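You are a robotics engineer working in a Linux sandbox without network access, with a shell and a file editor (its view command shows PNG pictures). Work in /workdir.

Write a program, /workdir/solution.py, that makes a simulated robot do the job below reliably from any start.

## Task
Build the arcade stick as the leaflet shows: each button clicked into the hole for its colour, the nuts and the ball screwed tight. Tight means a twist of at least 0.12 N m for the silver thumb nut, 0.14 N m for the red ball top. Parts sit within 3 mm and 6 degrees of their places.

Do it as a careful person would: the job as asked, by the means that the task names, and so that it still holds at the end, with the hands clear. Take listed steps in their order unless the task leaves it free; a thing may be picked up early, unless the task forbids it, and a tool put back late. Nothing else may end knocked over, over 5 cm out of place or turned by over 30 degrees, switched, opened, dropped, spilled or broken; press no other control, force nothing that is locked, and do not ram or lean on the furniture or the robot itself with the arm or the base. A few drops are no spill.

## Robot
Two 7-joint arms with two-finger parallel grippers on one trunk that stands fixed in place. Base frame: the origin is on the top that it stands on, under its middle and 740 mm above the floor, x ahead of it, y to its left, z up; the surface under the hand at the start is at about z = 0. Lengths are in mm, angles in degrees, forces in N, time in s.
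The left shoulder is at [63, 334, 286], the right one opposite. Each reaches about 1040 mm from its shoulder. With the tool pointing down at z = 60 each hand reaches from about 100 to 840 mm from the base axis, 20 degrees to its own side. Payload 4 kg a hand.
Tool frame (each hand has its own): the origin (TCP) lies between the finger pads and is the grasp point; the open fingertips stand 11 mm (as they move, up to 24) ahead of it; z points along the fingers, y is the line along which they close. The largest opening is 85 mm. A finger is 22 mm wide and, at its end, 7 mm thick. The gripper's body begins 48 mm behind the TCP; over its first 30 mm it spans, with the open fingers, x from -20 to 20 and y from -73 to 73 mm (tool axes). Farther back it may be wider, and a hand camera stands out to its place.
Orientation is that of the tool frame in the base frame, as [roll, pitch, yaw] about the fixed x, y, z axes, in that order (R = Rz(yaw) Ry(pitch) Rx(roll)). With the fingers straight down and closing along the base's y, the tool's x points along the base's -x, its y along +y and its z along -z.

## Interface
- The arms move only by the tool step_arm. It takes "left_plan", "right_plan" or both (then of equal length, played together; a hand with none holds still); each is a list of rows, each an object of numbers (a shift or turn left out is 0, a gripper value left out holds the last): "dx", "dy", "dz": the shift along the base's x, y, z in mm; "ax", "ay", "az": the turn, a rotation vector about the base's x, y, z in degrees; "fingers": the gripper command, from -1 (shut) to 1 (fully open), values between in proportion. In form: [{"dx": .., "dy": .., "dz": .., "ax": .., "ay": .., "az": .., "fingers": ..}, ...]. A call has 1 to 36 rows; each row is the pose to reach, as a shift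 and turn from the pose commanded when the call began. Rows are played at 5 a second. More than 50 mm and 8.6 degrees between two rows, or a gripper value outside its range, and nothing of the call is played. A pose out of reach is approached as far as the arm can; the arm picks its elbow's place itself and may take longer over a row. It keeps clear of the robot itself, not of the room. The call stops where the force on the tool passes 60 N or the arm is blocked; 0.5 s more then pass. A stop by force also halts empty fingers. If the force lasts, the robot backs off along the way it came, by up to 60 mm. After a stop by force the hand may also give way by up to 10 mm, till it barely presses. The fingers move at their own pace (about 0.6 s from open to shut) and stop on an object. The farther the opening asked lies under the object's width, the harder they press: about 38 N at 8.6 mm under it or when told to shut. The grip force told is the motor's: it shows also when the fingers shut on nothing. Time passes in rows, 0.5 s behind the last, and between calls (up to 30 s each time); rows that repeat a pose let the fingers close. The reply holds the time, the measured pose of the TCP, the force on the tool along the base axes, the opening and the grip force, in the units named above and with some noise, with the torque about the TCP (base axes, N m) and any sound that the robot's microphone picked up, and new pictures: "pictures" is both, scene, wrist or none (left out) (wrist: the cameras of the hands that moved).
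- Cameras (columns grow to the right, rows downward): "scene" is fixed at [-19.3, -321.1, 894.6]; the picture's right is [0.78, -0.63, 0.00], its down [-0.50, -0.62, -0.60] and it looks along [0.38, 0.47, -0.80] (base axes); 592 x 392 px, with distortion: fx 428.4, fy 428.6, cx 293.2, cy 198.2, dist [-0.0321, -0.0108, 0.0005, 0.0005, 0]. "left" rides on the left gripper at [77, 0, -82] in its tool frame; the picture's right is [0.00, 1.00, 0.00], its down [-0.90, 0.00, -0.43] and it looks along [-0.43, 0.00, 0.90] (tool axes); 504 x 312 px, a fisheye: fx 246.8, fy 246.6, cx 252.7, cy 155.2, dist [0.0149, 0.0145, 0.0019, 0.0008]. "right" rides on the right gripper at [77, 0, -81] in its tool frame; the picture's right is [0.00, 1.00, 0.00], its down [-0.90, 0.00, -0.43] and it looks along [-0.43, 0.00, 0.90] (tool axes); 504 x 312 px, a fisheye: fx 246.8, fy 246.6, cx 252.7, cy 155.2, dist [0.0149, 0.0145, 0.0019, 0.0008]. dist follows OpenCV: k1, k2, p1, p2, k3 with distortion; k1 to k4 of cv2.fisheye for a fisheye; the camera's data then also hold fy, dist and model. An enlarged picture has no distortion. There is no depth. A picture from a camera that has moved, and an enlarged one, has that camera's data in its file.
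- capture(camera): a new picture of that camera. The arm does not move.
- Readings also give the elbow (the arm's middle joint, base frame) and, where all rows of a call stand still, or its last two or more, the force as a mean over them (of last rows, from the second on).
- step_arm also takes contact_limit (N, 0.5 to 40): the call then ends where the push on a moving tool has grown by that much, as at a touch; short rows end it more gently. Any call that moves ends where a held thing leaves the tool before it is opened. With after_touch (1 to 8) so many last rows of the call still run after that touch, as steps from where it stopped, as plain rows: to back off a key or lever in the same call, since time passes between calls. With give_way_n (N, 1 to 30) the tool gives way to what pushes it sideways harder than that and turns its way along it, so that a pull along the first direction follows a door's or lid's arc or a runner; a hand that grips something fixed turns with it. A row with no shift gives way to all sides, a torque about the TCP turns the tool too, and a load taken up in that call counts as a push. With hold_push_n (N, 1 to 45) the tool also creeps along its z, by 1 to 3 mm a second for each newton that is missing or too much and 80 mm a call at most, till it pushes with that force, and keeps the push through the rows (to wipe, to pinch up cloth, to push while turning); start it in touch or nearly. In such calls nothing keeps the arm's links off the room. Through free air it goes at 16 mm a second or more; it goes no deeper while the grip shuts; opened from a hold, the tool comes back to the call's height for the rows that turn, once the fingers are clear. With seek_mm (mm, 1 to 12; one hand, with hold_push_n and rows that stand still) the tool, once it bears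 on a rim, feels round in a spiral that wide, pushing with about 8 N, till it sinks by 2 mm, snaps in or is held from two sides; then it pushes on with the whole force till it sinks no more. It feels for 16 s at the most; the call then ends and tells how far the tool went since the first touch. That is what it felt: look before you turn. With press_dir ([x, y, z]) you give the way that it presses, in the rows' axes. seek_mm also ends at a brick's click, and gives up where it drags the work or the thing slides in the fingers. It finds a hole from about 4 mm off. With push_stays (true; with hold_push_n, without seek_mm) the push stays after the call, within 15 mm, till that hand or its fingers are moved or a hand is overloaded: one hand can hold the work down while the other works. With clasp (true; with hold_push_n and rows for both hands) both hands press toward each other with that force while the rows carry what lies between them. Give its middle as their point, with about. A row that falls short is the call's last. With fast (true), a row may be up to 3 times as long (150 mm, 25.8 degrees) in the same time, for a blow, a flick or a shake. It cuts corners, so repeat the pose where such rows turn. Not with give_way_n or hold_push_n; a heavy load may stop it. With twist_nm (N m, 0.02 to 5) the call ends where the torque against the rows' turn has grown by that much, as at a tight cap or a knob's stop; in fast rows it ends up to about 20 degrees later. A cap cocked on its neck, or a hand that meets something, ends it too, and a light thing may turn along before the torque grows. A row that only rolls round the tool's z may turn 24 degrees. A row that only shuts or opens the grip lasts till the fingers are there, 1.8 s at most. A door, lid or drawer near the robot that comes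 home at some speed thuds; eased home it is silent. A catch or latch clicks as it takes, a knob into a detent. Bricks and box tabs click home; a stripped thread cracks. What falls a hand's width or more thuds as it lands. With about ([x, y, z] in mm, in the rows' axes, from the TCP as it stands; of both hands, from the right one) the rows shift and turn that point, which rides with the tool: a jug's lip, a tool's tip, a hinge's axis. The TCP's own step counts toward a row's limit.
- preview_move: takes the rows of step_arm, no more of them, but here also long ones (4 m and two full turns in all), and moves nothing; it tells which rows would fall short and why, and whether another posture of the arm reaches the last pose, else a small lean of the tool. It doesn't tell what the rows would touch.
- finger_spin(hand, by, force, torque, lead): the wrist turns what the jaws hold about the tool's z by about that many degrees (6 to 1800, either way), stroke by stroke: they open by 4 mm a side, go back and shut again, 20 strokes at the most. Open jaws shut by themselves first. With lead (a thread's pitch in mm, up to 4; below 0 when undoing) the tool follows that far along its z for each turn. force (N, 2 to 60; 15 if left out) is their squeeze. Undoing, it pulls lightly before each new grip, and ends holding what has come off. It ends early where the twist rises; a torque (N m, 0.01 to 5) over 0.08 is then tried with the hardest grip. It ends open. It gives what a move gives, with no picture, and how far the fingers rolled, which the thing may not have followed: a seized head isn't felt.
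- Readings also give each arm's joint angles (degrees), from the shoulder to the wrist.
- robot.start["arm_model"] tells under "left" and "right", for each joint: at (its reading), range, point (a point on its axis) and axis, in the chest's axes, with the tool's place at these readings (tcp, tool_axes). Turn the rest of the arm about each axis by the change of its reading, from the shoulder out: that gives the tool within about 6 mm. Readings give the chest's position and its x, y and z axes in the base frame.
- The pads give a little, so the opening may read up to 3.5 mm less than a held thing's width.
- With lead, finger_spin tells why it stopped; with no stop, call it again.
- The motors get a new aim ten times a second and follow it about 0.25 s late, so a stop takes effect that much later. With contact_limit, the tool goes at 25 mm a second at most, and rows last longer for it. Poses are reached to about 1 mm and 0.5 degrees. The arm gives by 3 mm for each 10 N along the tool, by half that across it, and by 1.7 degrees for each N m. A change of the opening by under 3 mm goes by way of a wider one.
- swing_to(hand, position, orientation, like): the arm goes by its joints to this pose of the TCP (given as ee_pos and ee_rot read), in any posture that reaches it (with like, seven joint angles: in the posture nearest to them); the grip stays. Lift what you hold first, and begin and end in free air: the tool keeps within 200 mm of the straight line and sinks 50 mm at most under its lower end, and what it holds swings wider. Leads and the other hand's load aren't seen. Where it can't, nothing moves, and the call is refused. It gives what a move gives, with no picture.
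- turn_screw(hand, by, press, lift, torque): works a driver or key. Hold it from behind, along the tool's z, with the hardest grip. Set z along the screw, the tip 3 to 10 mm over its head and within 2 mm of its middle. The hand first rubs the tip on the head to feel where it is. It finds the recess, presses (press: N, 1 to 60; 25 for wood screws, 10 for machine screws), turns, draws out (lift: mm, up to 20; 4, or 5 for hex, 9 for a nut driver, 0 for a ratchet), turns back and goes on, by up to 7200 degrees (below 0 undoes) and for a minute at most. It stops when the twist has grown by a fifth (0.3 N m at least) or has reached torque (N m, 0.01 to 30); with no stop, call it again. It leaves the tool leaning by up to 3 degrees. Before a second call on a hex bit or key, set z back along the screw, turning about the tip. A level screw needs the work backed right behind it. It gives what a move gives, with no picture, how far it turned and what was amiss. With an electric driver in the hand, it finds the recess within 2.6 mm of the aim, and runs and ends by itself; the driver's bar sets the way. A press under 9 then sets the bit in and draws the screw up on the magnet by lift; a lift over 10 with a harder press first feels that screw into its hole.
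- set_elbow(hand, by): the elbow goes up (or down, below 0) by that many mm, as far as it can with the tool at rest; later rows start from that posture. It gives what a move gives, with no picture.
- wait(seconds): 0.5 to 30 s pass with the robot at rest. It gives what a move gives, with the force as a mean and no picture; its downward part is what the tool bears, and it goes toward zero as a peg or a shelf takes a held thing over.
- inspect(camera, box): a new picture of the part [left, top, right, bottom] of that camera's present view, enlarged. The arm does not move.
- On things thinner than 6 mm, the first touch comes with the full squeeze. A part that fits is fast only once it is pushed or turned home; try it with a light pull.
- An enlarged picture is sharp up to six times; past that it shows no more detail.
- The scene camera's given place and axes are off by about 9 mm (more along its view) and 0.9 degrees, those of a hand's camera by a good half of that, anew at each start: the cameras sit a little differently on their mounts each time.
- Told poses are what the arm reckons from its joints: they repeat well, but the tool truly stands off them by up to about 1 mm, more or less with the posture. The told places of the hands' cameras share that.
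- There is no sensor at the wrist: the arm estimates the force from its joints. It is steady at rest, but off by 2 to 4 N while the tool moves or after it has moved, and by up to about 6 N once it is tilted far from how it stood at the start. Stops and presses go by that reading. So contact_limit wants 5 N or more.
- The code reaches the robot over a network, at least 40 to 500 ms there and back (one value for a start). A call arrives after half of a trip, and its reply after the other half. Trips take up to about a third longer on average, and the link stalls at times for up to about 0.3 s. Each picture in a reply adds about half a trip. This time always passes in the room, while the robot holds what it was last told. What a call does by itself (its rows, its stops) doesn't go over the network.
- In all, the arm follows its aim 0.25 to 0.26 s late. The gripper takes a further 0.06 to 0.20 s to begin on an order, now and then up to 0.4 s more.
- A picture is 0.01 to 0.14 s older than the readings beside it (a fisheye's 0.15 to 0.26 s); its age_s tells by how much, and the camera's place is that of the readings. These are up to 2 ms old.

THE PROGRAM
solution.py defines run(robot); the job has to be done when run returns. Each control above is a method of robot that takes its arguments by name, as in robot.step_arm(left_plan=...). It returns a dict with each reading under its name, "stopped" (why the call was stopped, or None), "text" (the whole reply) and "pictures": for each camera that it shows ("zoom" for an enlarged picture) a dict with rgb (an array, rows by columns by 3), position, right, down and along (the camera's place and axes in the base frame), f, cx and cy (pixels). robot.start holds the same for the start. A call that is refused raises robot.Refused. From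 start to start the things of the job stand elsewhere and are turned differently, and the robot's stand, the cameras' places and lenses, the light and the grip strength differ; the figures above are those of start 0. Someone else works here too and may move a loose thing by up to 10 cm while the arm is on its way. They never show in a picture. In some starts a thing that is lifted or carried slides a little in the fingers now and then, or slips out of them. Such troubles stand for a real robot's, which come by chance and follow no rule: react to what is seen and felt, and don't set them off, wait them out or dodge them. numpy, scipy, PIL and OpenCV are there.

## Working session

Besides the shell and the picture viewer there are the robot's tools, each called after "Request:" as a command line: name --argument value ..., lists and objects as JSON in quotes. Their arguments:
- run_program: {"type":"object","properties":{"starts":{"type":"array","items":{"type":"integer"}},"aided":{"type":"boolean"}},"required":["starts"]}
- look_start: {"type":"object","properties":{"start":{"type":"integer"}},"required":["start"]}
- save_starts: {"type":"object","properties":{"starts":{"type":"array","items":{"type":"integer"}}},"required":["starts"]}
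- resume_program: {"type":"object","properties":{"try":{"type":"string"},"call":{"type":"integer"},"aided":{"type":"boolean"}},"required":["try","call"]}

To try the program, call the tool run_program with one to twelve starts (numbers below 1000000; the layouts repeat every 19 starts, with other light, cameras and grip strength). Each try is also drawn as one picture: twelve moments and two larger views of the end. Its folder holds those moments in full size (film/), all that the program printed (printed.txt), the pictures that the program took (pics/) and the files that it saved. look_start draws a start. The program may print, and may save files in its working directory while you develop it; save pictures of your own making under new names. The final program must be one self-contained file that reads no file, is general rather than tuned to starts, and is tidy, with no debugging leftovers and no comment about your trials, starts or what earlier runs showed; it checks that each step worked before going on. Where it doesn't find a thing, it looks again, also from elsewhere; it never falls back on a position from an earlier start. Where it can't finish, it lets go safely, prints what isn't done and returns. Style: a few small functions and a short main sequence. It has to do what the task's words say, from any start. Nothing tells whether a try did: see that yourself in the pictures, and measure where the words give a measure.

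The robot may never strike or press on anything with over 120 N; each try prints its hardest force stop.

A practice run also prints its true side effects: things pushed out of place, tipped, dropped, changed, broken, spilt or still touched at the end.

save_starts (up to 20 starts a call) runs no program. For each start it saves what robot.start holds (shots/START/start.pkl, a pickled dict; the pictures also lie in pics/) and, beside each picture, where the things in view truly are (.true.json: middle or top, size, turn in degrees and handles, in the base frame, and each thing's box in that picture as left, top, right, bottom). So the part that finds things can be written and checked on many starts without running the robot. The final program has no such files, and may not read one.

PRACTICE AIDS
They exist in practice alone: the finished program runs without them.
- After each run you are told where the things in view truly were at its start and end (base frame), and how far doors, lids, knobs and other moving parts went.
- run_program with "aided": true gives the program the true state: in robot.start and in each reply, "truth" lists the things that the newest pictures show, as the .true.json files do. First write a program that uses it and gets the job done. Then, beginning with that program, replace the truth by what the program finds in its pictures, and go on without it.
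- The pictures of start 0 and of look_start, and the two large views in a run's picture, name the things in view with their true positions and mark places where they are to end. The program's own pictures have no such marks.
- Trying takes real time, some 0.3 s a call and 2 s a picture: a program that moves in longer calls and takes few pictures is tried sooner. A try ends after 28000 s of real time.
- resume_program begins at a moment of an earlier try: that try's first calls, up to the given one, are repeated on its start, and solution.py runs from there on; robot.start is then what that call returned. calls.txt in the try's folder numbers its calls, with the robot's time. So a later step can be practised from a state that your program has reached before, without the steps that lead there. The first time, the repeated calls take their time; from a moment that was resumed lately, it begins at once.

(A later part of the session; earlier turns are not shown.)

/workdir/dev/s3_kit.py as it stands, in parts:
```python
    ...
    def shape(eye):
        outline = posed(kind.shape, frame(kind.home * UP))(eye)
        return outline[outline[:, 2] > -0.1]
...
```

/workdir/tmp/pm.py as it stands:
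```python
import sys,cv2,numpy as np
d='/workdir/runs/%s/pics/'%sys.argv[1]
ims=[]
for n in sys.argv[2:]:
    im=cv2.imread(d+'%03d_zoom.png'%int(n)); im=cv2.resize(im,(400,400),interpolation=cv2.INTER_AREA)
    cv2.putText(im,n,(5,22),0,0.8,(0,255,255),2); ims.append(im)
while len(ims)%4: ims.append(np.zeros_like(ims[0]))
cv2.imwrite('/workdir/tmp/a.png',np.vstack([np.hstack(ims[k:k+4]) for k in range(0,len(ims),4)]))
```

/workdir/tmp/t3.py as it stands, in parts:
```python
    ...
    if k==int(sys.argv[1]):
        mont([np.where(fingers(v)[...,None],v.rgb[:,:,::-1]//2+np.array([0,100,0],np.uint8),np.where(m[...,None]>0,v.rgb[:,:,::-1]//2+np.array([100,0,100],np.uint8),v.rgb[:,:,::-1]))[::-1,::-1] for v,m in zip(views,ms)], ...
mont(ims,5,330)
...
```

```bash
cd /workdir && ls runs/038_start216/pics/*.png | sed 's/.*\///' | head -70 | tr '\n' ' '; cat dev/s7_*.py | head -220; ls dev
```

```text
000_left.png 000_right.png 000_scene.png 007_zoom.png 009_zoom.png 012_zoom.png 014_zoom.png 017_zoom.png 019_zoom.png 026_zoom.png 028_zoom.png 031_zoom.png 033_zoom.png 036_zoom.png 038_zoom.png 042_zoom.png 046_zoom.png 050_zoom.png 054_zoom.png 058_zoom.png 062_zoom.png 067_zoom.png 077_zoom.png 080_zoom.png 084_zoom.png 096_zoom.png 099_zoom.png 103_zoom.png 106_zoom.png 112_zoom.png 123_zoom.png 124_zoom.png 133_zoom.png 134_zoom.png 140_zoom.png 150_zoom.png 151_zoom.png 158_zoom.png 159_zoom.png 165_zoom.png 166_zoom.png 167_zoom.png 170_zoom.png 173_zoom.png 176_zoom.png 181_zoom.png 185_zoom.png 190_zoom.png 193_zoom.png 197_zoom.png 201_zoom.png 205_zoom.png 209_zoom.png 224_zoom.png 225_zoom.png 226_zoom.png 230_zoom.png 233_zoom.png 236_zoom.png 240_zoom.png 243_zoom.png 246_zoom.png 249_zoom.png 253_zoom.png 256_zoom.png 259_zoom.png 262_zoom.png 268_zoom.png 277_zoom.png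 278_zoom.png 
# ---------------------------------------------------------------- the case and the panel

SURVEY = {  # x, y and heading of each view
    "right": [(480, -20, -90), (270, -20, -90), (250, 50, 180), (250, -130, 180), (330, -170, 90), (520, -170, 90)],
    "left": [(250, 130, 180), (260, -40, 180), (270, 60, 90), (480, 60, 90), (470, 300, 90), (260, 300, 90)]}


def survey(bench, attempt):
    """Looks over the whole table with each hand in turn, from other places at each attempt."""
    views = []
    for hand in sorted(bench.hands[::-1], key=lambda hand: hand.parked):
        bench.call_up(hand)
        bench.stand_ready(hand)
        for x, y, heading in SURVEY[hand.name]:
            hand.swing(tool_pose((x + 25 * (attempt % 3), y, 370), heading + 10 * (attempt % 2)))
            views.append(hand.enlarge((0, -25), 130))
        hand.camera.white = white_of(views[-len(SURVEY[hand.name]):])
    return views


def find_plates(bench, views):
    """Finds roughly where the panel and the case lie."""
    found = [max((search_plate(view, drawing, height) for view in views), key=lambda match: match[1])
             for drawing, height in zip(drawings(), (PANEL_ON_RAILS, 20))]
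    if min(score for _, score in found) < 0.6:
        raise Setback("the panel or the case is not to be seen")
    bench.panel, bench.case = found[0][0], raised(found[1][0], PANEL_ON_CASE - 20)


def calibrate(bench, hand, attempt):
    """Finds how the hand's camera sits on its mount, and exactly where the panel is."""
    stations = [(-60, 200, -105), (60, 140, -35), (-50, 200, 35), (60, 150, 105)]
    views = bench.views_round(hand, bench.panel[:3, 3], np.add(stations, (0, 10 * attempt, 10 * attempt)), 130)
    panel, quality = fit_mount(views, panel_shape, bench.panel)
    if quality < 0.65 or np.linalg.norm(turn_of(hand.camera.mount)) > 3:
        hand.camera.mount = np.eye(4)
        raise Setback("the panel does not look as it should")
    bench.panel = panel


def measure_case(bench, hand):
    """Finds exactly where the case is. The rough search may have had it half a turn round its board."""
    views = bench.views_round(hand, apply(bench.case, (20, 0, 0)), [(0, 200, -70), (0, 180, 30)], 160)
    guesses = bench.case, bench.case @ frame((80, -10, 0), 180 * UP)
    case = max((search_near(views, case_outline, guess, grid(24, 3), 3, range(-9, 10, 2)) for guess in guesses),
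               key=lambda match: match[1])[0]
    case, outline_quality = align(views, case_outline, case, FLAT, (4, 3, 2, 1))
    case, stud_quality = align(views, case_shape, case, FLAT, (1.5, 1, 1))
    if min(outline_quality, stud_quality) < 0.45:
        raise Setback("the case does not look as it should")
    bench.case = case


def panel_grasp(bench, hand):
    """The best grasp through two wide holes clear of the rails, in the panel's frame, and the holes' distance."""
    clash, options = bench.clash(), []
    holes = [np.array([x, y, 0.0]) for x, y, radius in BORES if radius == 15 and x < 75]
    for (a, b), lean in product(permutations(holes, 2), (0, -8, 8)):
        span = gap(a, b)
        grasp = tool_pose((a + b) / 2 - 9 * UP, bearing(b - a) + 90, lean) @ frame(-tip_reach(span - 22) * UP)
        ends = bench.panel @ grasp, bench.case @ grasp
        if span < 90 and all(map(hand.attains, ends)):
            cost = (gap(grasp[:3, 3], (0, 0)) + 0.3 * gap((grasp @ CAMERA_IN_TOOL)[:3, 3], (20, 0))
                    + max(55 - span, 0) + 3 * abs(lean) + 0.1 * abs(hand.wrist(ends[0]) - hand.wrist(ends[1]))
                    + sum(clash(apply(raised(end, 12), hull(span - 7))) for end in ends))
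            options.append((cost, grasp, span))
    if not options:
        raise Unfinished("the panel is out of reach")
    return min(options, key=lambda option: option[0])[1:]


def panel_in_sight(hand, guess, free):
    """The pose of the panel right under the hand."""
    view = hand.look([*apply(hand.pose, (25, 0, 0))[:2], guess[2, 3]], 85, at_load=True)
    pose, quality = align([view], panel_shape, guess, free, (4, 3, 2, 1, 1))
    if quality < 0.6:
        raise Setback("the panel is not where it was")
    return pose


def pick_panel(bench, hand):
    """Lifts the panel. Returns its pose in the tool's frame and the opening that lets go of it."""
    grasp, span = panel_grasp(bench, hand)
    bench.travel(hand, hand.over(bench.panel @ grasp))
    hand.descend(raised(bench.panel @ grasp, 45), opening=span - 7)
    bench.panel = panel_in_sight(hand, bench.panel, FLAT)
    hand.descend(raised(bench.panel @ grasp, 12))
    hand.descend(bench.panel @ grasp, step=4)
    hand.grip(0)
    if not 17 < span - hand.opening < 34:
        hand.release(span - 7)
        raise Setback("the fingers missed the panel's holes")
    held = np.linalg.inv(hand.pose) @ bench.panel
    hand.load = apply(held, np.vstack(sides(0, 0, -PANEL_THICKNESS, 130, 90, 0))[:, :3])
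    hand.rise()
    return held, span - 7


def lies_on(panel, case):
    off = np.linalg.inv(case) @ panel
    return np.linalg.norm(off[:3, 3]) < 2.5 and np.linalg.norm(turn_of(off)) < 1.3


def seat_panel(bench, hand, held):
    """Lowers the held panel over the lever and the studs until it lies flat."""
    bench.travel(hand, hand.over(bench.case @ np.linalg.inv(held)))
    for aside in ((0, 0), (0.7, 0), (-0.7, 0), (0, 0.7), (0, -0.7)):
        for height in (24, 17):
            held = np.linalg.inv(hand.pose) @ panel_in_sight(hand, hand.pose @ held, FREE)
            goal = frame((*aside, 0)) @ bench.case @ np.linalg.inv(held)
            if hand.point[2] > goal[2, 3] + 60:
                hand.move(raised(goal, 55), step=20)
            hand.descend(raised(goal, height))
        hand.move(raised(goal, -3), step=2, contact_limit=10)
        panel = panel_in_sight(hand, hand.pose @ held, FREE)
        if lies_on(panel, bench.case):
            return
        held = np.linalg.inv(hand.pose) @ panel
        hand.move(raised(hand.aim, 22), step=5)
    raise Setback("the panel does not go onto the studs")


def return_panel(bench, hand, held, opening):
    """Lays the held panel back on its rails."""
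    goal = bench.panel @ np.linalg.inv(held)
    hand.rise()
    bench.travel(hand, hand.over(goal))
    hand.move(raised(goal, -3), step=5, contact_limit=10)
    hand.release(opening)


def mount_panel(bench, attempt):
    """Steps 1 and 2 of the leaflet. Returns the hand that did it, the first views, and the panel's pose in them."""
    views = survey(bench, attempt)
    find_plates(bench, views)
    bench.take_relief(views, bench.panel)
    hand = min(bench.hands, key=lambda hand: gap(hand.shoulder, bench.panel[:3, 3]))
    calibrate(bench, hand, attempt)
    measure_case(bench, hand)
    held, opening = pick_panel(bench, hand)
    try:
        seat_panel(bench, hand, held)
    except Setback:
        if len(hand.load):
            return_panel(bench, hand, held, opening)
        raise
    hand.release(opening)
    hand.rise(OPEN)
    rails, bench.panel = bench.panel, bench.case
    return hand, views, rails


def check_panel(bench, hand):
    """Measures the seated panel anew from where the hand is, and searches for it if it has been moved."""
    shape, view = top_shape(bench.fitted), hand.look(apply(bench.case, (10, 0, 0)), 130)
    pose, quality = align([view], shape, bench.case, FLAT, (3, 2, 1, 1))
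    if quality < 0.5:
        views = bench.views_round(hand, bench.case[:3, 3], [(0, 250, -50), (0, 250, 50)], 230)
        pose = search_near(views, shape, bench.case, grid(111, 3), 3, range(-30, 31, 3))[0]
        pose, quality = align(views, shape, pose, FLAT, (4, 3, 2, 1, 1))
        if quality > 0.6:
            bench.case = bench.panel = pose
        raise Setback("the case is not where it was")
    bench.case = bench.panel = pose

base.py
base2.py
debug.py
e1.py
e2.py
e3.py
e4.py
e5.py
e6.py
e7.py
e8.py
e9.py
ed.py
fit0.py
lg.sh
lib.py
mk.sh
mont.py
nospin.py
old
rl.sh
s1_geometry.py
s2_view.py
s3_kit.py
s4_table.py
s5_hand.py
s6_bench.py
s7_panel.py
s8_parts.py
s9_main.py
vis0.py
x_ball.py
x_disc.py
x_drop.py
```

View /workdir/runs/038_start216/film.png

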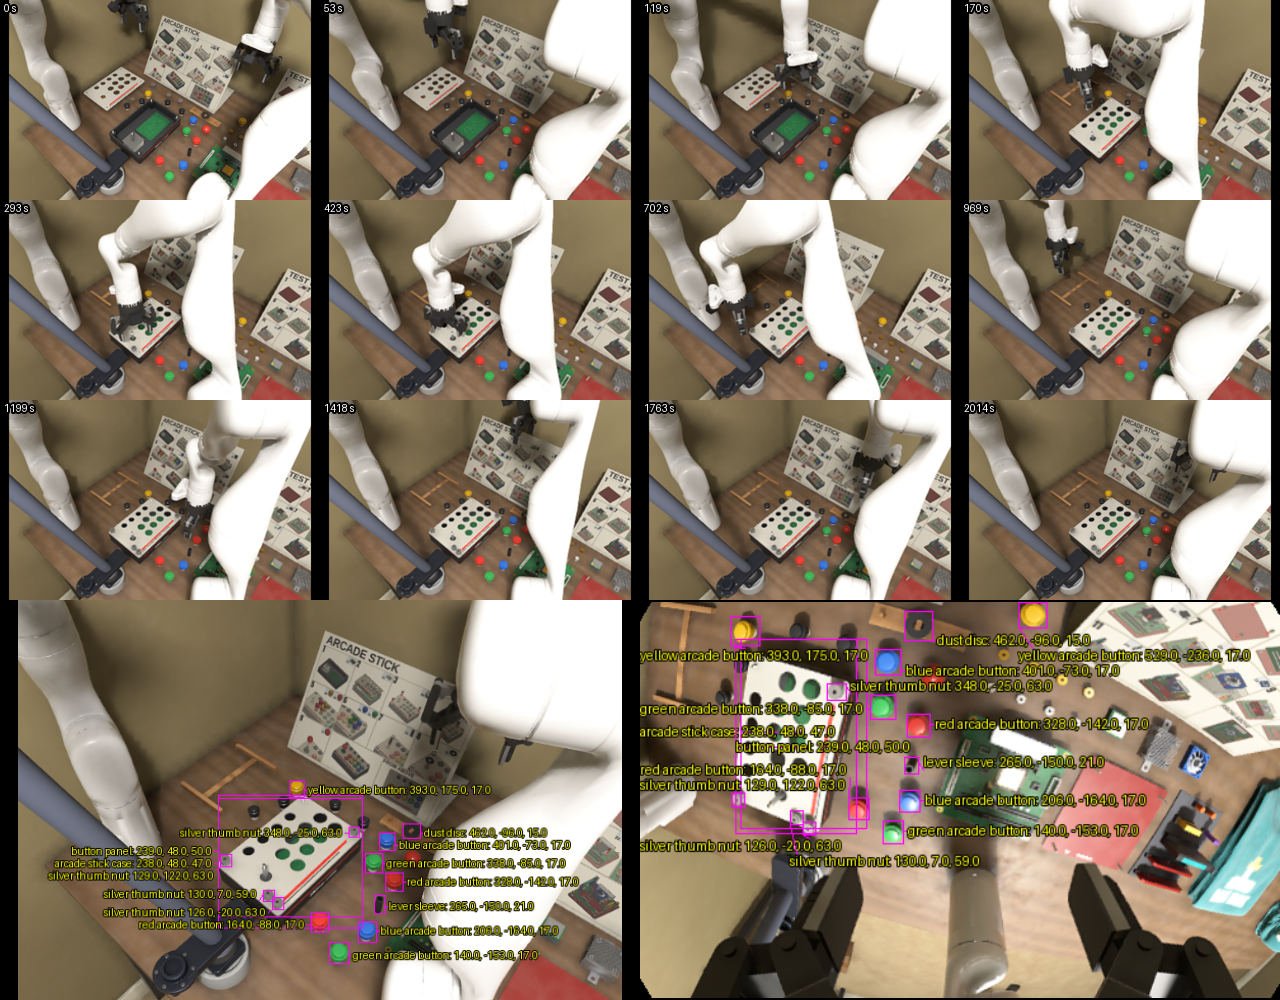

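```bash
cd /workdir && python3 tmp/pm.py 038_start216 112 123 124 133 134 140 150 151 158 159 165 166 167 170 173 176 && cat dev/s8_parts.py
```

```text
# ---------------------------------------------------------------- the loose parts

Grip = namedtuple("Grip", "kind foot lean")     # the foot's place in the tool's frame, and the tool's lean


def usual_grip(kind, lean, room=TALL):
    """The grip for a part with this much room under its foot."""
    tips = tool_pose((max(kind.tips, 0.5 - room) + lean / 8) * UP, 0, lean)
    return Grip(kind, apply(np.linalg.inv(tips), (0, 0, 0)) + tip_reach(kind.width) * UP, lean)


def holding(grip, foot, heading):
    """The tool's pose when the part's foot is at this point."""
    return tool_pose(foot, heading, grip.lean) @ frame(-grip.foot)


def hands_for(bench, kind, point):
    return [hand for hand in bench.hands if hand.reaches(point + (kind.tips + 23) * UP)]


def headings(bench, hand, grip, foot):
    """The cost and the heading of clearly different ways to hold a part at a place, the freest first."""
    clash, options, distinct = bench.clash(), [], []
    on_panel = foot[2] > 20
    points = hull(grip.kind.width + (6 if on_panel else 14))
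    limit = 135 if on_panel and grip.kind.thread else 165     # screwing takes room to turn the wrist
    for wrist in range(-limit, limit + 1, 15):
        heading = heading_of(hand.stance(foot, wrist))
        pose = holding(grip, foot, heading)
        if hand.attains(pose):
            sight = on_panel * gap((pose @ CAMERA_IN_TOOL)[:3, 3], bench.case[:3, 3])
            cost = clash(apply(pose, points)) + 0.2 * sight + 0.1 * abs(wrist - hand.wrist(hand.pose))
            options.append((cost, heading))
    for cost, heading in sorted(options):
        if all(abs(wrap(heading - taken)) > 25 for _, taken in distinct):
            distinct.append((cost, heading))
    return distinct


def least_cost(bench, hand, grip, foot):
    return min(headings(bench, hand, grip, foot), default=(1e6,))[0]


def choose_grip(bench, hand, kind, places, attempt):
    """An upright or a leaning grip, whichever is freer at these places; the other one after two failures."""
    grips = [usual_grip(kind, lean, places[0][2]) for lean in (0, 12)]
    grips.sort(key=lambda grip: 6 * grip.lean + sum(least_cost(bench, hand, grip, foot) for foot in places))
    return grips[attempt % 4 == 2]


def approach(bench, hand, grip, foot, attempt=0):
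    """Travels to over a place with the freest turn of the wrist, and returns the heading.

    Every second attempt takes the next best turn instead, if that is nearly as free.
    """
    options = headings(bench, hand, grip, foot)
    if attempt % 2 and len(options) > 1 and options[1][0] < options[0][0] + 50:
        options[:2] = options[1], options[0]
    for _, heading in options[:6]:
        try:
            bench.travel(hand, hand.over(holding(grip, foot, heading)))
        except NoWay:
            continue
        if hand.can_move(holding(grip, foot, heading)):
            return heading
        hand.snags.append(holding(grip, foot, heading))
    raise Setback(f"the {hand.name} hand finds no way down")


def close_views(bench, hand, kind, point):
    return bench.views_round(hand, point + kind.height / 2 * UP, [(0, 150, -60), (0, 150, 60)], 50)


def find_level(bench, hand, part):
    """Tells from two sides whether a part stands on the table or on the holder."""
    kind, point = part
    point, score = pinpoint(close_views(bench, hand, kind, point), kind, [(*point[:2], foot) for foot in kind.feet])
    if score < 0.65:
        bench.refuted.append(part)
        raise Setback(f"the {kind.name} is not where it was")
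    return Part(kind, point)


def confirm(bench, hand, part):
    """Takes a close look at a part, and returns its exact place."""
    view = hand.look(part.point + part.kind.height / 2 * UP, 36)
    seen = identify(view, part)
    if seen is None:
        bench.refuted.append(part)
        raise Setback(f"the {part.kind.name} is not where it was")
    if seen.kind is not part.kind:
        bench.loose = [other for other in bench.loose if other.kind is not seen.kind] + [seen]
        raise Setback(f"what looked like a {part.kind.name} is a {seen.kind.name}")
    return gauge_ball(view, seen.point) if seen.kind is BALL else seen.point


def seize(hand, kind, pose, width):
    """Shuts the fingers, which stand on either side of a part at this pose."""
    hand.grip(0)
    if not -5 < hand.opening - width < 2.5:
        hand.release(width + 14)
        raise Setback(f"the fingers did not close on a {kind.name}")
    hand.load = corners_of(kind, np.linalg.inv(hand.pose) @ pose)


def pick(bench, hand, part, bound_for, attempt):
    """Lifts a part off the table, with a grip that also suits the places it is bound for."""
    kind = part.kind
    bench.forget(part)
    bench.last_seen = part.point
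    if len(kind.feet) > 1:
        part = find_level(bench, hand, part)
    grip = choose_grip(bench, hand, kind, [part.point, *bound_for], attempt)
    heading = approach(bench, hand, grip, part.point, attempt)
    hover = max(kind.height + 20, 48) - kind.tips
    hand.descend(raised(holding(grip, part.point, heading), hover), opening=kind.width + 14)
    point = confirm(bench, hand, part)
    hand.descend(raised(holding(grip, point, heading), kind.height - kind.tips + 6))
    hand.descend(holding(grip, point, heading), step=4)
    grip = grip._replace(foot=apply(np.linalg.inv(hand.pose), point) * (1, 0, 1))
    seize(hand, kind, frame(point), kind.width)
    hand.grasp = grip
    hand.rise()


def check_load(hand):
    """Looks whether the part still sits in the fingers where it was gripped."""
    kind = hand.grasp.kind
    held = frame(apply(hand.pose, hand.grasp.foot), heading_of(hand.pose) * UP)
    view = hand.look(held[:3, 3] + kind.height / 2 * UP, 32, at_load=True)
    slides = np.array([hand.pose[:3, :2] @ (x, y) for x in np.arange(-12, 12.1, 0.5) for y in np.arange(-3, 3.1, 0.5)])
    pose, support = search_near([view], kind.shape, held, slides, 0.8)
    slid = abs((pose - held)[:3, 3] @ hand.pose[:3, 0]) > 4.5 and support > 0.6 * kind.par
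    if slid or not -3.5 < hand.opening - kind.width < 2.5:
        raise Setback(f"the {kind.name} has shifted in the fingers")


def lower(hand, goal, kind):
    """Lowers the held part into its seat, feeling for the way if it meets a rim. Returns whether it is in."""
    end, push = raised(goal, -2), 10
    if kind is DISC:     # it is so thin that a push tips it in the fingers: it stops at the sleeve, and goes on gently
        end, push = raised(goal, SLEEVE.home + SLEEVE.height - kind.rest), hand.read("grip_force") / 5
    hand.descend(raised(goal, kind.entry - kind.rest + 8))
    hand.move(end, step=2.5, contact_limit=7)
    for feel in ({}, {"seek_mm": 4}):
        if hand.point[2] > goal[2, 3] + 2.5:
            hand.press(push, **feel)
    return hand.point[2] < goal[2, 3] + 2.5 and gap(hand.point, goal[:3, 3]) < 7


def insert(bench, hand, seat):
    """Puts the held part into a seat, and lets go of it."""
    kind = hand.grasp.kind
    for retry in range(4):
        foot = apply(bench.case, seat + kind.rest * UP)
        heading = approach(bench, hand, hand.grasp, foot, retry)
        bench.last_seen = foot
        check_load(hand)
        check_panel(bench, hand)
        if lower(hand, holding(hand.grasp, apply(bench.case, seat + kind.rest * UP), heading), kind):
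            hand.release(kind.width + 6)
            bench.last_seen = None
            return
        hand.rise()
    raise Setback(f"the {kind.name} does not go in")


def click(bench, hand, part):
    """Presses a button, which stands in its hole under the hand, home with the shut fingertips."""
    goal = hand.aim.copy()
    goal[:3, 3] = apply(bench.case, part.point + (part.kind.home + part.kind.height) * UP) - tip_reach(0) * goal[:3, 2]
    hand.move(raised(goal, 15), step=8)
    hand.grip(0)
    hand.move(raised(goal, -3), step=2.5, contact_limit=10)
    hand.press(18)
    if abs(hand.point[2] - goal[2, 3]) > 3:
        raise Setback(f"the {part.kind.name} does not go home")


def is_seated(bench, hand, part):
    """Whether a look from where the hand is shows a part in its seat, home or not."""
    check_panel(bench, hand)
    kind, pose = part.kind, bench.case @ frame(part.point)
    view = hand.look(apply(pose, max(kind.home, 0) * UP), 40)
    shifts = np.vstack([grid(2.5, 0.5) + height * UP for height in np.arange(0, kind.rest - kind.home + 1)])
    return search_near([view], fitted_shape(kind), pose, shifts, 0.8)[1] > 0.7 * kind.par


def put_down(bench, hand, takers):
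    """Sets the held part down on a free spot that these hands reach, and returns the spot."""
    grip, clash = hand.grasp, bench.clash()
    room = np.vstack([circle((0, 0, z), radius) for radius, z in ((1, 3), (20, 3), (40, 3), (65, 40), (100, 100))])
    spots = [spot for spot in grid(300, 15) + (300, 80, 0) if all(taker.reaches(spot + 40 * UP) for taker in takers)
             and all(gap(spot, snag[:3, 3]) > 60 for snag in hand.snags)]
    costs = {tuple(spot): clash(spot + room) / 4 + 0.1 * gap(spot, hand.point) for spot in spots}
    spot = np.array(min(spread(sorted(costs, key=costs.get), 35)[:50],
                        key=lambda spot: costs[spot] + least_cost(bench, hand, grip, np.array(spot))))
    goal = holding(grip, spot, approach(bench, hand, grip, spot))
    bench.last_seen = spot
    hand.descend(raised(goal, 8))
    hand.move(raised(goal, -6), step=2, contact_limit=6)
    hand.release(hand.opening + 14)
    hand.rise(OPEN)
    return spot


# ---------------------------------------------------------------- parts that have gone astray

Fallen = namedtuple("Fallen", "cost tool width lean")     # a grasp, and the lean to put the part down with


def fallen_grasps(kind, tilt, pose):
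    """Ways to take a fallen part, with a cost for how far from upright they leave it.

    The hand rights a part by leaning forwards. A grasp from another side only serves to get it into the open.
    """
    for turn, lean, aside in product(range(0, 360, 30 if tilt == 180 else 90), (27, 15, 0, -15), (0, -5, 5)):
        endwise = tilt < 180 and turn % 180
        width = kind.height * np.sin(np.radians(tilt)) if endwise else kind.width
        point = apply(pose, (kind.height if endwise else kind.tips + kind.ring[1]) / 2 * UP)
        depth = min(point[2] - 1 - abs(lean) / 5, 8)
        tool = tool_pose(point + aside * towards(heading_of(pose) + turn), heading_of(pose) + turn, lean)
        gain = min(tilt, lean + 55) * (tilt == 180 or not turn)
        yield Fallen(4 * abs(aside) - 2 * gain, tool @ frame((depth - tip_reach(width)) * UP), width, lean - gain)


def pick_fallen(bench, kind, tilt, pose):
    """Lifts a fallen part so that it can be put down as near to upright as the wrist allows. Returns the hand."""
    clash = bench.clash()
    options = [(grasp.cost + clash(apply(grasp.tool, hull(grasp.width + 10))) + 30 * hand.parked, hand, grasp)
               for grasp in fallen_grasps(kind, tilt, pose) for hand in bench.hands if hand.attains(grasp.tool)]
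    if not options:
        raise Setback(f"the fallen {kind.name} is out of reach")
    _, hand, (_, tool, width, lean) = min(options, key=lambda option: option[0])
    bench.travel(hand, hand.over(tool))
    hand.descend(raised(tool, 45), opening=width + 10)
    hand.descend(tool, step=4)
    seize(hand, kind, pose, width)
    up, middle = tool_pose((0, 0, 0), 0, lean)[2, :3], hand.load.mean(0)
    hand.grasp = Grip(kind, middle + up * ((hand.load - middle) @ up).min(), lean)
    hand.rise()
    return hand


def examine(bench, kind, points):
    """Looks closely at one place after another for a part of this kind. Returns the best of what find_lie gives."""
    lies = [(0, 0, None)]
    for point in points:
        hand = min(hands_for(bench, kind, point), key=lambda hand: hand.parked, default=None)
        if hand and lies[-1][0] < 0.78:
            lie = find_lie(close_views(bench, hand, kind, point), kind, point)
            lies += [lie] * bench.is_vacant(middle_of(kind, lie[2]), 12)
    return max(lies, key=lambda lie: lie[0])


def stand_up(bench, kind, points):
    """Searches these places for a part, and turns it until it stands upright."""
    for turns in range(5):
        score, tilt, pose = examine(bench, kind, points)
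        if score < 0.64:
            break
        if not tilt:
            bench.loose.append(Part(kind, pose[:3, 3]))
            return
        bench.last_seen = pose[:3, 3]
        hand = pick_fallen(bench, kind, tilt, pose)
        points = [put_down(bench, hand, [hand])]
    if turns:
        raise Setback(f"the {kind.name} does not stay upright")


def recover(bench, kind, views):
    """Searches views for the parts that are missed. One of this kind may have fallen over, and is stood up."""
    count = len(bench.loose)
    bench.take_stock(views, bench.panel)
    if kind.tilts:
        for part in bench.loose[count:]:
            if part.kind is kind:
                bench.forget(part)
                stand_up(bench, kind, [part.point])
        if kind in bench.missed():
            stand_up(bench, kind, bench.strays(views, kind)[:4])


def look_around(bench, point):
    """Views of the surroundings of a place."""
    hand = next(hand for hand in bench.hands if not hand.parked)
    wrist = np.clip(hand.wrist(hand.pose), -165, 165)
    return [bench.view_from(hand, point * (1, 1, 0) + 80 * towards(angle) + 290 * UP, wrist, point, 170)
            for angle in (180, 60, -60)]


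# ---------------------------------------------------------------- fitting the parts

def fetch(bench, kind, foot, attempt):
    """Gets a part of this kind into a hand that reaches the place, and returns that hand."""
    if bench.last_seen is not None:
        point, bench.last_seen = bench.last_seen, None
        recover(bench, kind, look_around(bench, point))
    if not any(part.kind is kind for part in bench.loose):
        recover(bench, kind, survey(bench, attempt + 1))
    takers = hands_for(bench, kind, foot)
    options = [(hand, part) for part in bench.loose if part.kind is kind for hand in hands_for(bench, kind, part.point)]
    if not options:
        raise Setback(f"no {kind.name} is to be seen within reach")
    hand, part = min(options, key=lambda pair: (pair[0] not in takers, pair[0].parked,
                                                len(hands_for(bench, kind, pair[1].point))))
    if hand not in takers:
        pick(bench, hand, part, [], attempt)
        hand, part = takers[0], Part(kind, put_down(bench, hand, bench.hands))
    pick(bench, hand, part, [foot], attempt)
    return hand


def visit(bench, hand, part, attempt):
    """Takes an empty hand to over a seat. Returns the grip and the heading for working there."""
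    foot = apply(bench.case, part.point + part.kind.rest * UP)
    grip = choose_grip(bench, hand, part.kind, [foot], attempt)
    heading = approach(bench, hand, grip, foot, attempt)
    check_panel(bench, hand)
    return grip, heading


def fit(bench, part, attempt):
    """Fills a seat. After a setback it first looks whether the part has got there all the same."""
    kind, foot = part.kind, apply(bench.case, part.point + part.kind.rest * UP)
    hand = min(hands_for(bench, kind, foot), key=lambda hand: hand.parked, default=None)
    if hand is None:
        raise Unfinished(f"the seat of a {kind.name} is out of reach")
    if not (bench.tried is part and visit(bench, hand, part, 0) and is_seated(bench, hand, part)):
        hand = fetch(bench, kind, foot, attempt)
        bench.tried = part
        insert(bench, hand, part.point)
    if kind in BUTTONS:
        click(bench, hand, part)
    hand.rise(OPEN)
    if not is_seated(bench, hand, part):
        bench.last_seen = foot
        raise Setback(f"the {kind.name} is not in its place")
    bench.fitted.append(part)
    bench.last_seen = None


def screw_down(hand, start, lead, tight, firm):
    """Turns a part in short strokes from a pose until it is firm.

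    A weak grip slips before that. The part then has all the twist that the fingers can give, and must prove tight.
    """
    def stroke(torque):
        hand.move(start)
        stopped = hand.call("finger_spin", hand=hand.name, by=60, force=25, torque=torque, lead=lead)["stopped"]
        if stopped and "rose to the torque" not in stopped:
            raise Setback(stopped)
        return bool(stopped)

    return any(stroke(tight) and (stroke(firm) or stroke(tight)) for _ in range(50))


def tighten(bench, part, attempt):
    """Screws a part tight. The arm that is farther away does it, as its elbow stays clear."""
    kind, foot = part.kind, apply(bench.case, part.point)
    hand = max(hands_for(bench, kind, foot), key=lambda hand: gap(hand.shoulder, foot))
    grip, heading = visit(bench, hand, part, attempt)
    start = holding(grip, apply(bench.case, part.point + (kind.home + 1.5) * UP), heading) @ frame(turn=-30 * UP)
    hand.descend(raised(start, kind.height + 10), opening=kind.width + 10)
    hand.descend(start, step=4)
    if not screw_down(hand, start, *kind.thread):
        raise Setback(f"the {kind.name} did not come tight")
    hand.rise(OPEN)
    if not is_seated(bench, hand, part):
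        raise Setback(f"the {kind.name} is not in its place")
```

View /workdir/tmp/a.png

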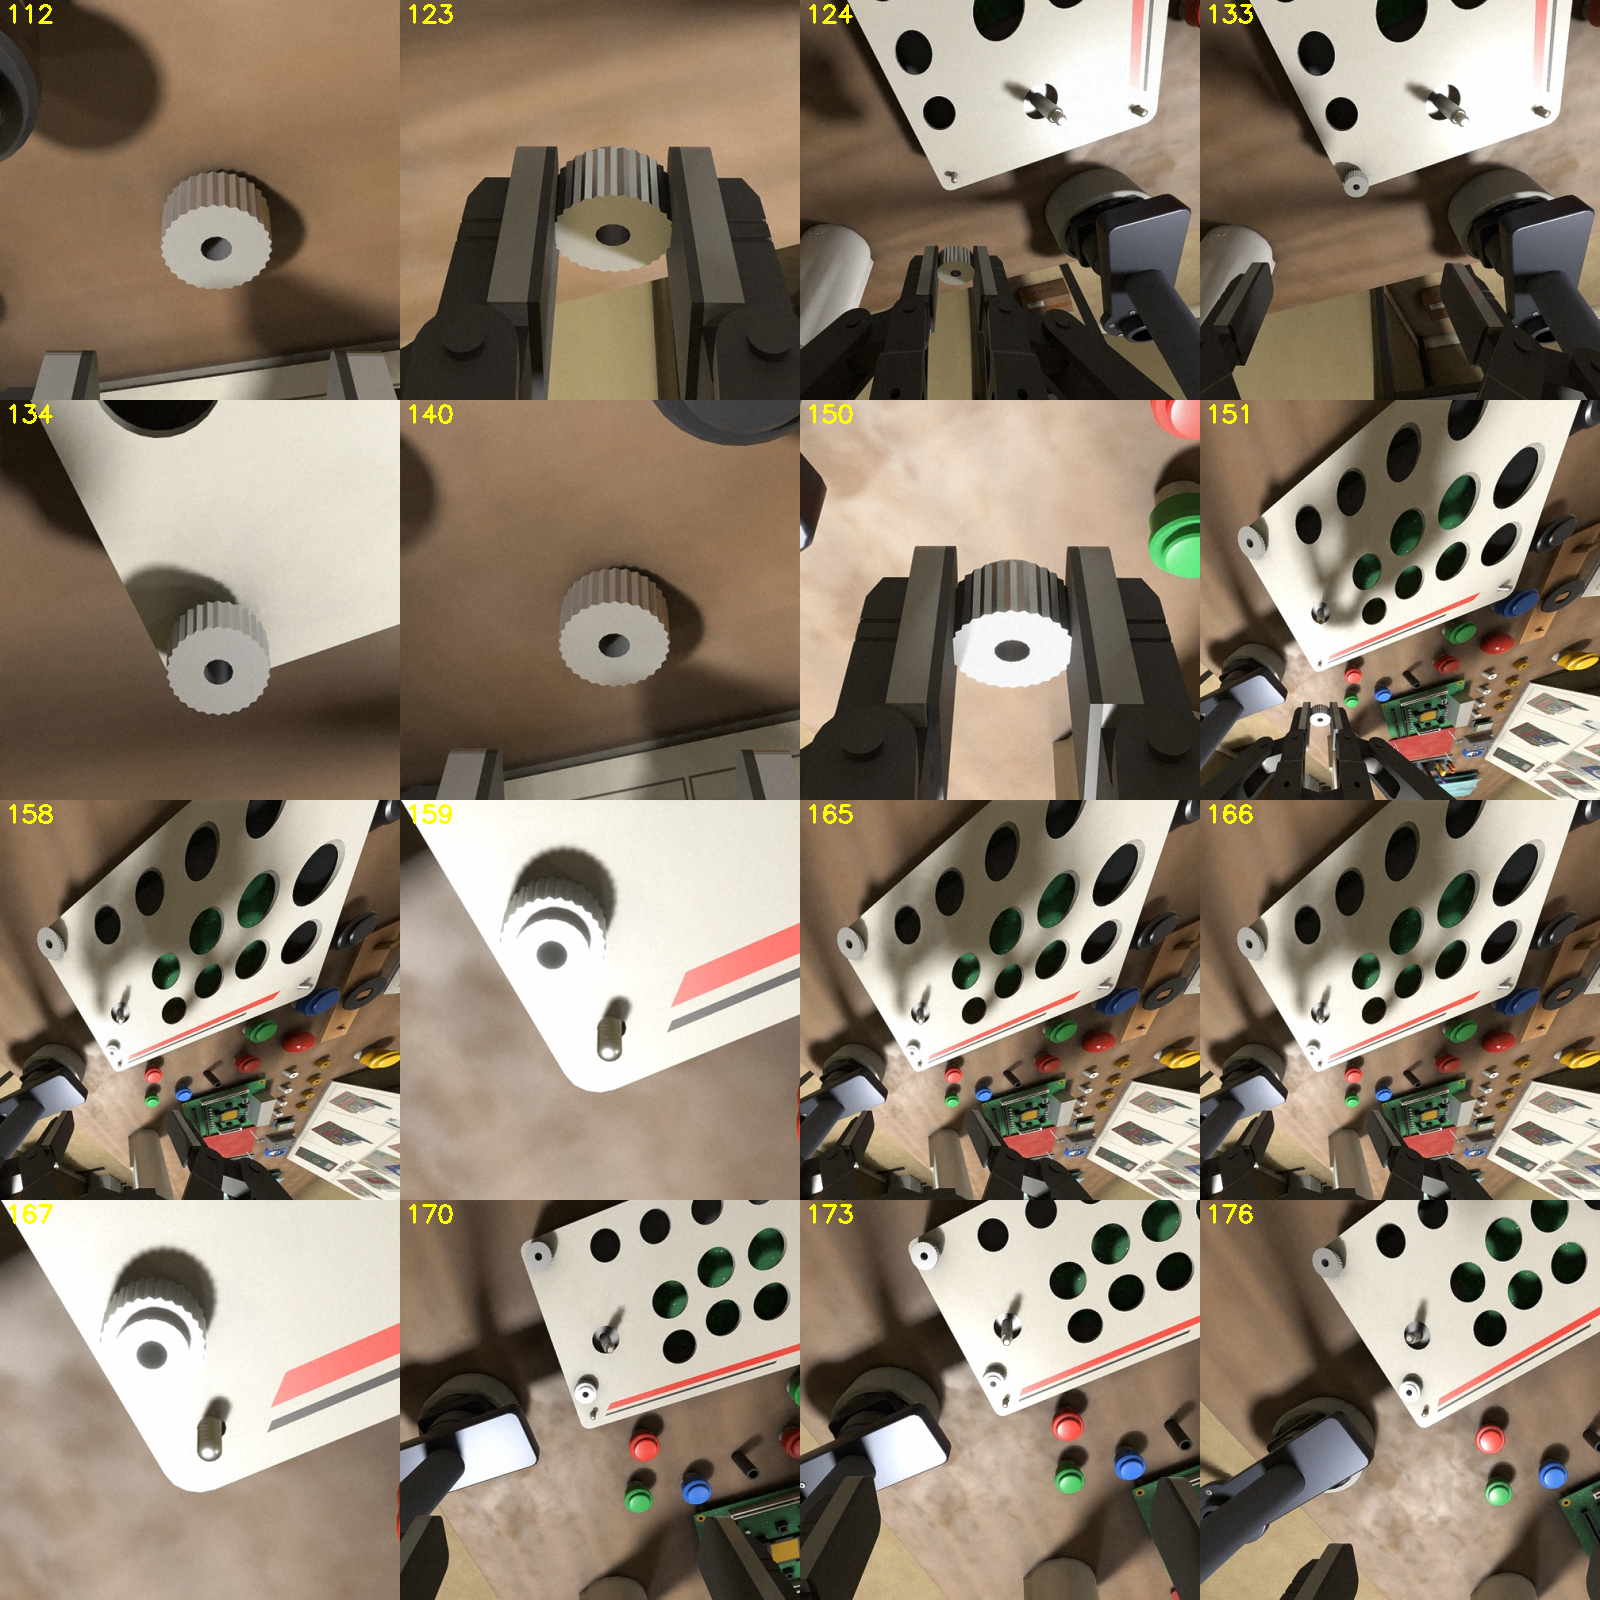

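```bash
cd /workdir && cat dev/s9_main.py; cat dev/s4_table.py
```

```text
# ---------------------------------------------------------------- the job

def free_hands(bench):
    """Lifts the hand at work clear, and stands what it still holds on the table."""
    for hand in bench.hands:
        if not hand.parked:
            hand.rise()
            if len(hand.load) and hand.grasp:
                put_down(bench, hand, [hand])
            hand.release(OPEN)


def persist(bench, step, *arguments, attempts=8):
    """Carries out a step, starting it afresh after each setback."""
    for attempt in range(attempts):
        try:
            if attempt:
                free_hands(bench)
            return step(bench, *arguments, attempt)
        except Setback as setback:
            print(f"Trying again: {setback}")
            reason = str(setback)
    raise Unfinished(reason)


def build(bench):
    for hand in sorted(bench.hands, key=lambda hand: abs(hand.point[1])):
        bench.stand_ready(hand)
    hand, views, rails = persist(bench, mount_panel, attempts=4)
    persist(bench, calibrate, next(other for other in bench.hands if other is not hand), attempts=4)
    bench.done.append("panel")
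    bench.take_relief(views, rails)
    bench.take_stock(views, rails)
    for kind in KINDS:
        for seat in sorted(bench.seats(kind), key=lambda seat: len(hands_for(bench, kind, apply(bench.case, seat)))):
            persist(bench, fit, Part(kind, seat))
        for part in bench.fitted:
            if part.kind is kind and kind.thread:
                persist(bench, tighten, part, attempts=3)
        bench.done.append(kind.name)


def withdraw(bench, attempt):
    free_hands(bench)
    for hand in bench.hands:
        if not hand.parked:
            bench.stand_ready(hand)


def run(robot):
    bench = Bench(robot)
    try:
        build(bench)
        print("The arcade stick is built.")
    except (Unfinished, Setback) as trouble:
        left = [name for name in ["panel"] + [kind.name for kind in KINDS] if name not in bench.done]
        print(f"Stopped: {trouble}. Not done: {', '.join(left)}.")
    try:
        persist(bench, withdraw, attempts=4)
    except Unfinished as trouble:
        print(f"The hands could not be taken clear: {trouble}.")

# ---------------------------------------------------------------- finding parts

CELL, TALL = 1.5, 1000.0
CELLS = np.stack(np.meshgrid(np.arange(-160, 800, CELL), np.arange(-460, 640, CELL), [0.0]), -1)[:, :, 0]
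HUES = {"red": 3, "wood": 50, "yellow": 86, "green": 150, "blue": -135}


def white_of(views):
    """The colour of the brightest things in the views that are not overexposed."""
    colours = np.vstack([view.image.reshape(-1, 3)[::7] for view in views])
    colours = colours[colours.max(1) < 0.98]
    return np.median(colours[colours.min(1) > np.percentile(colours.min(1), 90)], 0)


def tints_of(colours):
    """The logarithms of red over green and of green over blue, along the first axis; nought for white."""
    return np.moveaxis(-2 * np.diff(np.log(colours + 0.02)), -1, 0)


def colour_of(views, kind, pose, pale):
    """The colour of a part at this pose, told by its hue. Spots that are dark, or as pale as this, are grey."""
    radius, height = kind.ring
    spots = apply(pose, [circle(up * height * UP, out * radius) for out, up in ((0.8, 1), (0.55, 0.6))])
    seen = np.vstack([sample(view.image, view.pixels(spots)) / view.camera.white for view in views]).reshape(-1, 3)
    seen = seen[seen.min(1) < 1]
    tints = tints_of(seen)
    tinted = np.hypot(*tints) * np.clip(4 * seen.max(1) - 0.6, 0, 1) > pale
    hues = np.abs(wrap(bearing(tints)[tinted, None] - list(HUES.values()))).argmin(1)
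    votes = np.bincount(hues, minlength=len(HUES)) * [2, 1, 2, 2, 2]
    return list(HUES)[votes.argmax()] if votes.max() > (~tinted).sum() else "grey"


def ring_fit(view, radius, height):
    """How well a level ring fits the picture over each cell, give or take a cell."""
    span = int(radius / CELL) + 2
    x, y = np.meshgrid(*[CELL * np.arange(-span, span + 1)] * 2)
    weight = np.exp(-((np.hypot(x, y) - radius) / CELL) ** 2)
    field = np.nan_to_num(edge_field(sample(view.image, view.pixels(CELLS + height * UP)), 1))
    fit = sum(cv2.filter2D(field[..., i], -1, weight * wave(2 * np.arctan2(y, x)))
              for i, wave in enumerate((np.cos, np.sin)))
    return cv2.dilate(fit / weight.sum(), np.ones((3, 3)))


def rings(views, radius, height, least=0.45):
    """The cells over which at least two views show this ring, the clearest first."""
    fits = np.sort([ring_fit(view, radius, height) for view in views], 0)
    fit = cv2.GaussianBlur(fits[-2:].mean(0), (0, 0), 1)
    peaks = (fit == cv2.dilate(fit, np.ones((7, 7)))) & (fit > least)
    return CELLS[peaks][np.argsort(-fit[peaks])]


def likeness(views, kind, point):
    """How well the views of a place, but for the worst few, agree with the kind's shape: up to 1."""
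    pose = frame(point)
    scores = np.array([view.support(moved(pose, outline_in(view, kind.shape, pose)), grid(2, 1), 1) for view in views])
    scores = scores[np.isfinite(scores).all(1)] / kind.par
    if len(scores) < 2:
        return 0.0
    scores = np.minimum(scores[np.argsort(scores.max(1))[len(scores) // 3:]], 1)
    return 0.7 * scores.max(1).mean() + 0.3 * scores.mean(0).max()


def sightings(views, kinds):
    """Everything in the views that looks like a part of these kinds, with its likeness."""
    places, found = {}, []
    for kind in kinds:
        for foot in kind.feet:
            ring = kind.ring[0], kind.ring[1] + foot
            if ring not in places:
                places[ring] = rings(views, *ring)
            found += [(likeness(views, kind, point), Part(kind, point)) for point in places[ring] + foot * UP
                      if colour_of(views, kind, frame(point), 0.22) == kind.colour]
    return sorted([pair for pair in found if pair[0] > 0.68], key=lambda pair: -pair[0])


def share_out(found, wanted):
    """The sightings that best make up the wanted kinds; each spot holds one part at most."""
    spots, choices = [], {}
    for score, part in found:
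        spot = next((i for i, point in enumerate(spots) if gap(point, part.point) < 22), len(spots))
        spots += [part.point] * (spot == len(spots))
        choices.setdefault((part.kind.name, spot), (score, part))
    table = [[choices.get((kind.name, spot), (0, None)) for spot in range(len(spots))] for kind in wanted]
    scores = np.reshape([score for line in table for score, _ in line], (len(wanted), len(spots)))
    return [table[i][j][1] for i, j in zip(*linear_sum_assignment(scores, maximize=True)) if scores[i, j]]


def pinpoint(views, kind, points):
    """The exact place of a part that close views show near one of the points, and its likeness there."""
    pose = max((search_near(views, kind.shape, frame(point), grid(8, 1), 0.8) for point in points),
               key=lambda match: match[1])[0]
    pose, quality = align(views, kind.shape, pose, (0, 1), (2, 1, 0.7))
    support = search_near(views, kind.shape, pose, grid(0.5, 0.5), 0.8)[1] / kind.par
    alike = colour_of(views, kind, pose, 0.4) == kind.colour
    return pose[:3, 3], support * min(1, 0.5 + quality) * alike


def identify(view, part):
    """The part that a close view shows where this one was thought to be, or None."""
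    kinds = [kind for kind in KINDS if kind.colour == part.kind.colour]
    matches = [pinpoint([view], kind, [part.point if kind is part.kind else (*part.point[:2], kind.feet[-1])])
               for kind in kinds]
    best = int(np.argmax([score + 0.1 * (kind is part.kind) for kind, (_, score) in zip(kinds, matches)]))
    return Part(kinds[best], matches[best][0]) if matches[best][1] > 0.78 else None


def gauge_ball(view, point):
    """The exact place of the ball near a point; its size in a close view tells whether it is on the holder."""
    x, y, z = align([view], BALL.shape, frame(point), (0, 1, 2), (3, 2, 1, 0.7))[0][:3, 3]
    return pinpoint([view], BALL, [(x, y, min(BALL.feet, key=lambda foot: abs(foot - z)))])[0]


def find_lie(views, kind, point):
    """How a part of this kind rests near a point, going by the views: its likeness, its tilt and its pose."""
    lies = []
    for tilt in (0, *kind.tilts):
        shape, yaws = posed(kind.shape, lie_of(kind, tilt)), range(0, 360, 12 if tilt % 180 else 360)
        guesses = [search_near(views, shape, frame(point), grid(16, 2), 1.5, [yaw]) for yaw in yaws]
        for place, _ in sorted(guesses, key=lambda guess: -guess[1])[:4]:
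            place = align(views, shape, place, FLAT, (2, 1, 0.7))[0]
            support = search_near(views, shape, place, grid(0.5, 0.5), 0.8)[1] / kind.par
            pose = place @ lie_of(kind, tilt)
            lies.append((support * (colour_of(views, kind, pose, 0.3) == kind.colour), tilt, pose))
    bias = {0: 0.8, 180: 1.1} if kind is NUT else {}     # only a faint edge tells a nut's underside from its top
    return max(lies, key=lambda lie: lie[0] * bias.get(lie[1], 1))


def relief_of(view):
    """For each cell the lowest height at which the view shows bare wood behind it, so free air."""
    warm, yellow = tints_of(cv2.GaussianBlur(view.image, (0, 0), 0.8) / view.camera.white)
    wood = (warm > 0.12) & (0.4 * warm < yellow) & (yellow < 1.6 * warm)
    wood = cv2.morphologyEx(wood.astype(np.float32), cv2.MORPH_OPEN, np.ones((7, 7)))
    relief = np.full(CELLS.shape[:2], TALL, np.float32)
    for height in (300, 250, 200, 160, 130, 100, 80, 60, 45, 30, 15, 0):
        relief[sample(wood, view.pixels(CELLS + height * UP)) > 0.9] = height
    return relief
```

```bash
cd /workdir && ls runs/038_start213/film && for d in runs/038_*; do echo "$d: $(tail -1 $d/printed.txt | cut -c1-90) ($(grep -c 'Trying again' $d/printed.txt) retries)"; done && cat runs/038_start213/printed.txt runs/038_start215/printed.txt runs/038_start218/printed.txt
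python3 - <<'E'
import glob,cv2,numpy as np
ims=[]
for d in sorted(glob.glob('/workdir/runs/038_*')):
    im=cv2.imread(d+'/film.png')
    h,w=im.shape[:2]
    c=im[600:,:640]
    c=cv2.resize(c,(640,400))
    cv2.putText(c,d.split('start')[-1],(25,25),0,0.9,(255,255,255),2); ims.append(c)
cv2.imwrite('/workdir/tmp/b.png',np.vstack([np.hstack(ims[k:k+3]) for k in range(0,12,3)]))
E
```

```text
00_0s.png
01_100s.png
02_225s.png
03_368s.png
04_714s.png
05_1098s.png
06_1509s.png
07_2077s.png
08_2850s.png
09_3362s.png
10_3926s.png
11_4392s.png
runs/038_start212: The arcade stick is built. (1 retries)
runs/038_start213: The arcade stick is built. (10 retries)
runs/038_start214: The arcade stick is built. (0 retries)
runs/038_start215: The arcade stick is built. (1 retries)
runs/038_start216: Stopped: the fingers did not close on a thumb nut. Not done: thumb nut, black button, red  (10 retries)
runs/038_start217: The arcade stick is built. (1 retries)
runs/038_start218: The arcade stick is built. (1 retries)
runs/038_start219: The arcade stick is built. (0 retries)
runs/038_start220: The arcade stick is built. (0 retries)
runs/038_start221: The arcade stick is built. (0 retries)
runs/038_start222: The arcade stick is built. (1 retries)
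runs/038_start223: The arcade stick is built. (0 retries)
Trying again: the left hand lost what it held
Trying again: the left hand met something on its way down
Trying again: the left hand lost what it held
Trying again: the thumb nut does not stay upright
Trying again: the right hand met something on its way down
Trying again: the left hand met something on its way down
Trying again: the right hand met something on its way down
Trying again: the black button is not where it was
Trying again: the black button does not stay upright
Trying again: the black button does not stay upright
The arcade stick is built.
Trying again: the left hand lost what it held
The arcade stick is built.
Trying again: the left hand met something on its way down
The arcade stick is built.
```

```bash
cd /workdir && python3 - <<'E'
import glob,cv2,numpy as np
ims=[]
for d in sorted(glob.glob('/workdir/runs/038_*')):
    im=cv2.imread(sorted(glob.glob(d+'/film/*.png'))[-1])
    h,w=im.shape[:2]
    c=im[int(.3*h):int(.98*h),int(.2*w):int(.78*w)]
    c=cv2.resize(c,(520,400),interpolation=cv2.INTER_CUBIC)
    cv2.putText(c,d.split('start')[-1],(5,25),0,0.9,(0,255,255),2); ims.append(c)
print(h,w)
cv2.imwrite('/workdir/tmp/c.png',np.vstack([np.hstack(ims[k:k+3]) for k in range(0,12,3)]))
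E
```

```text
400 640
```

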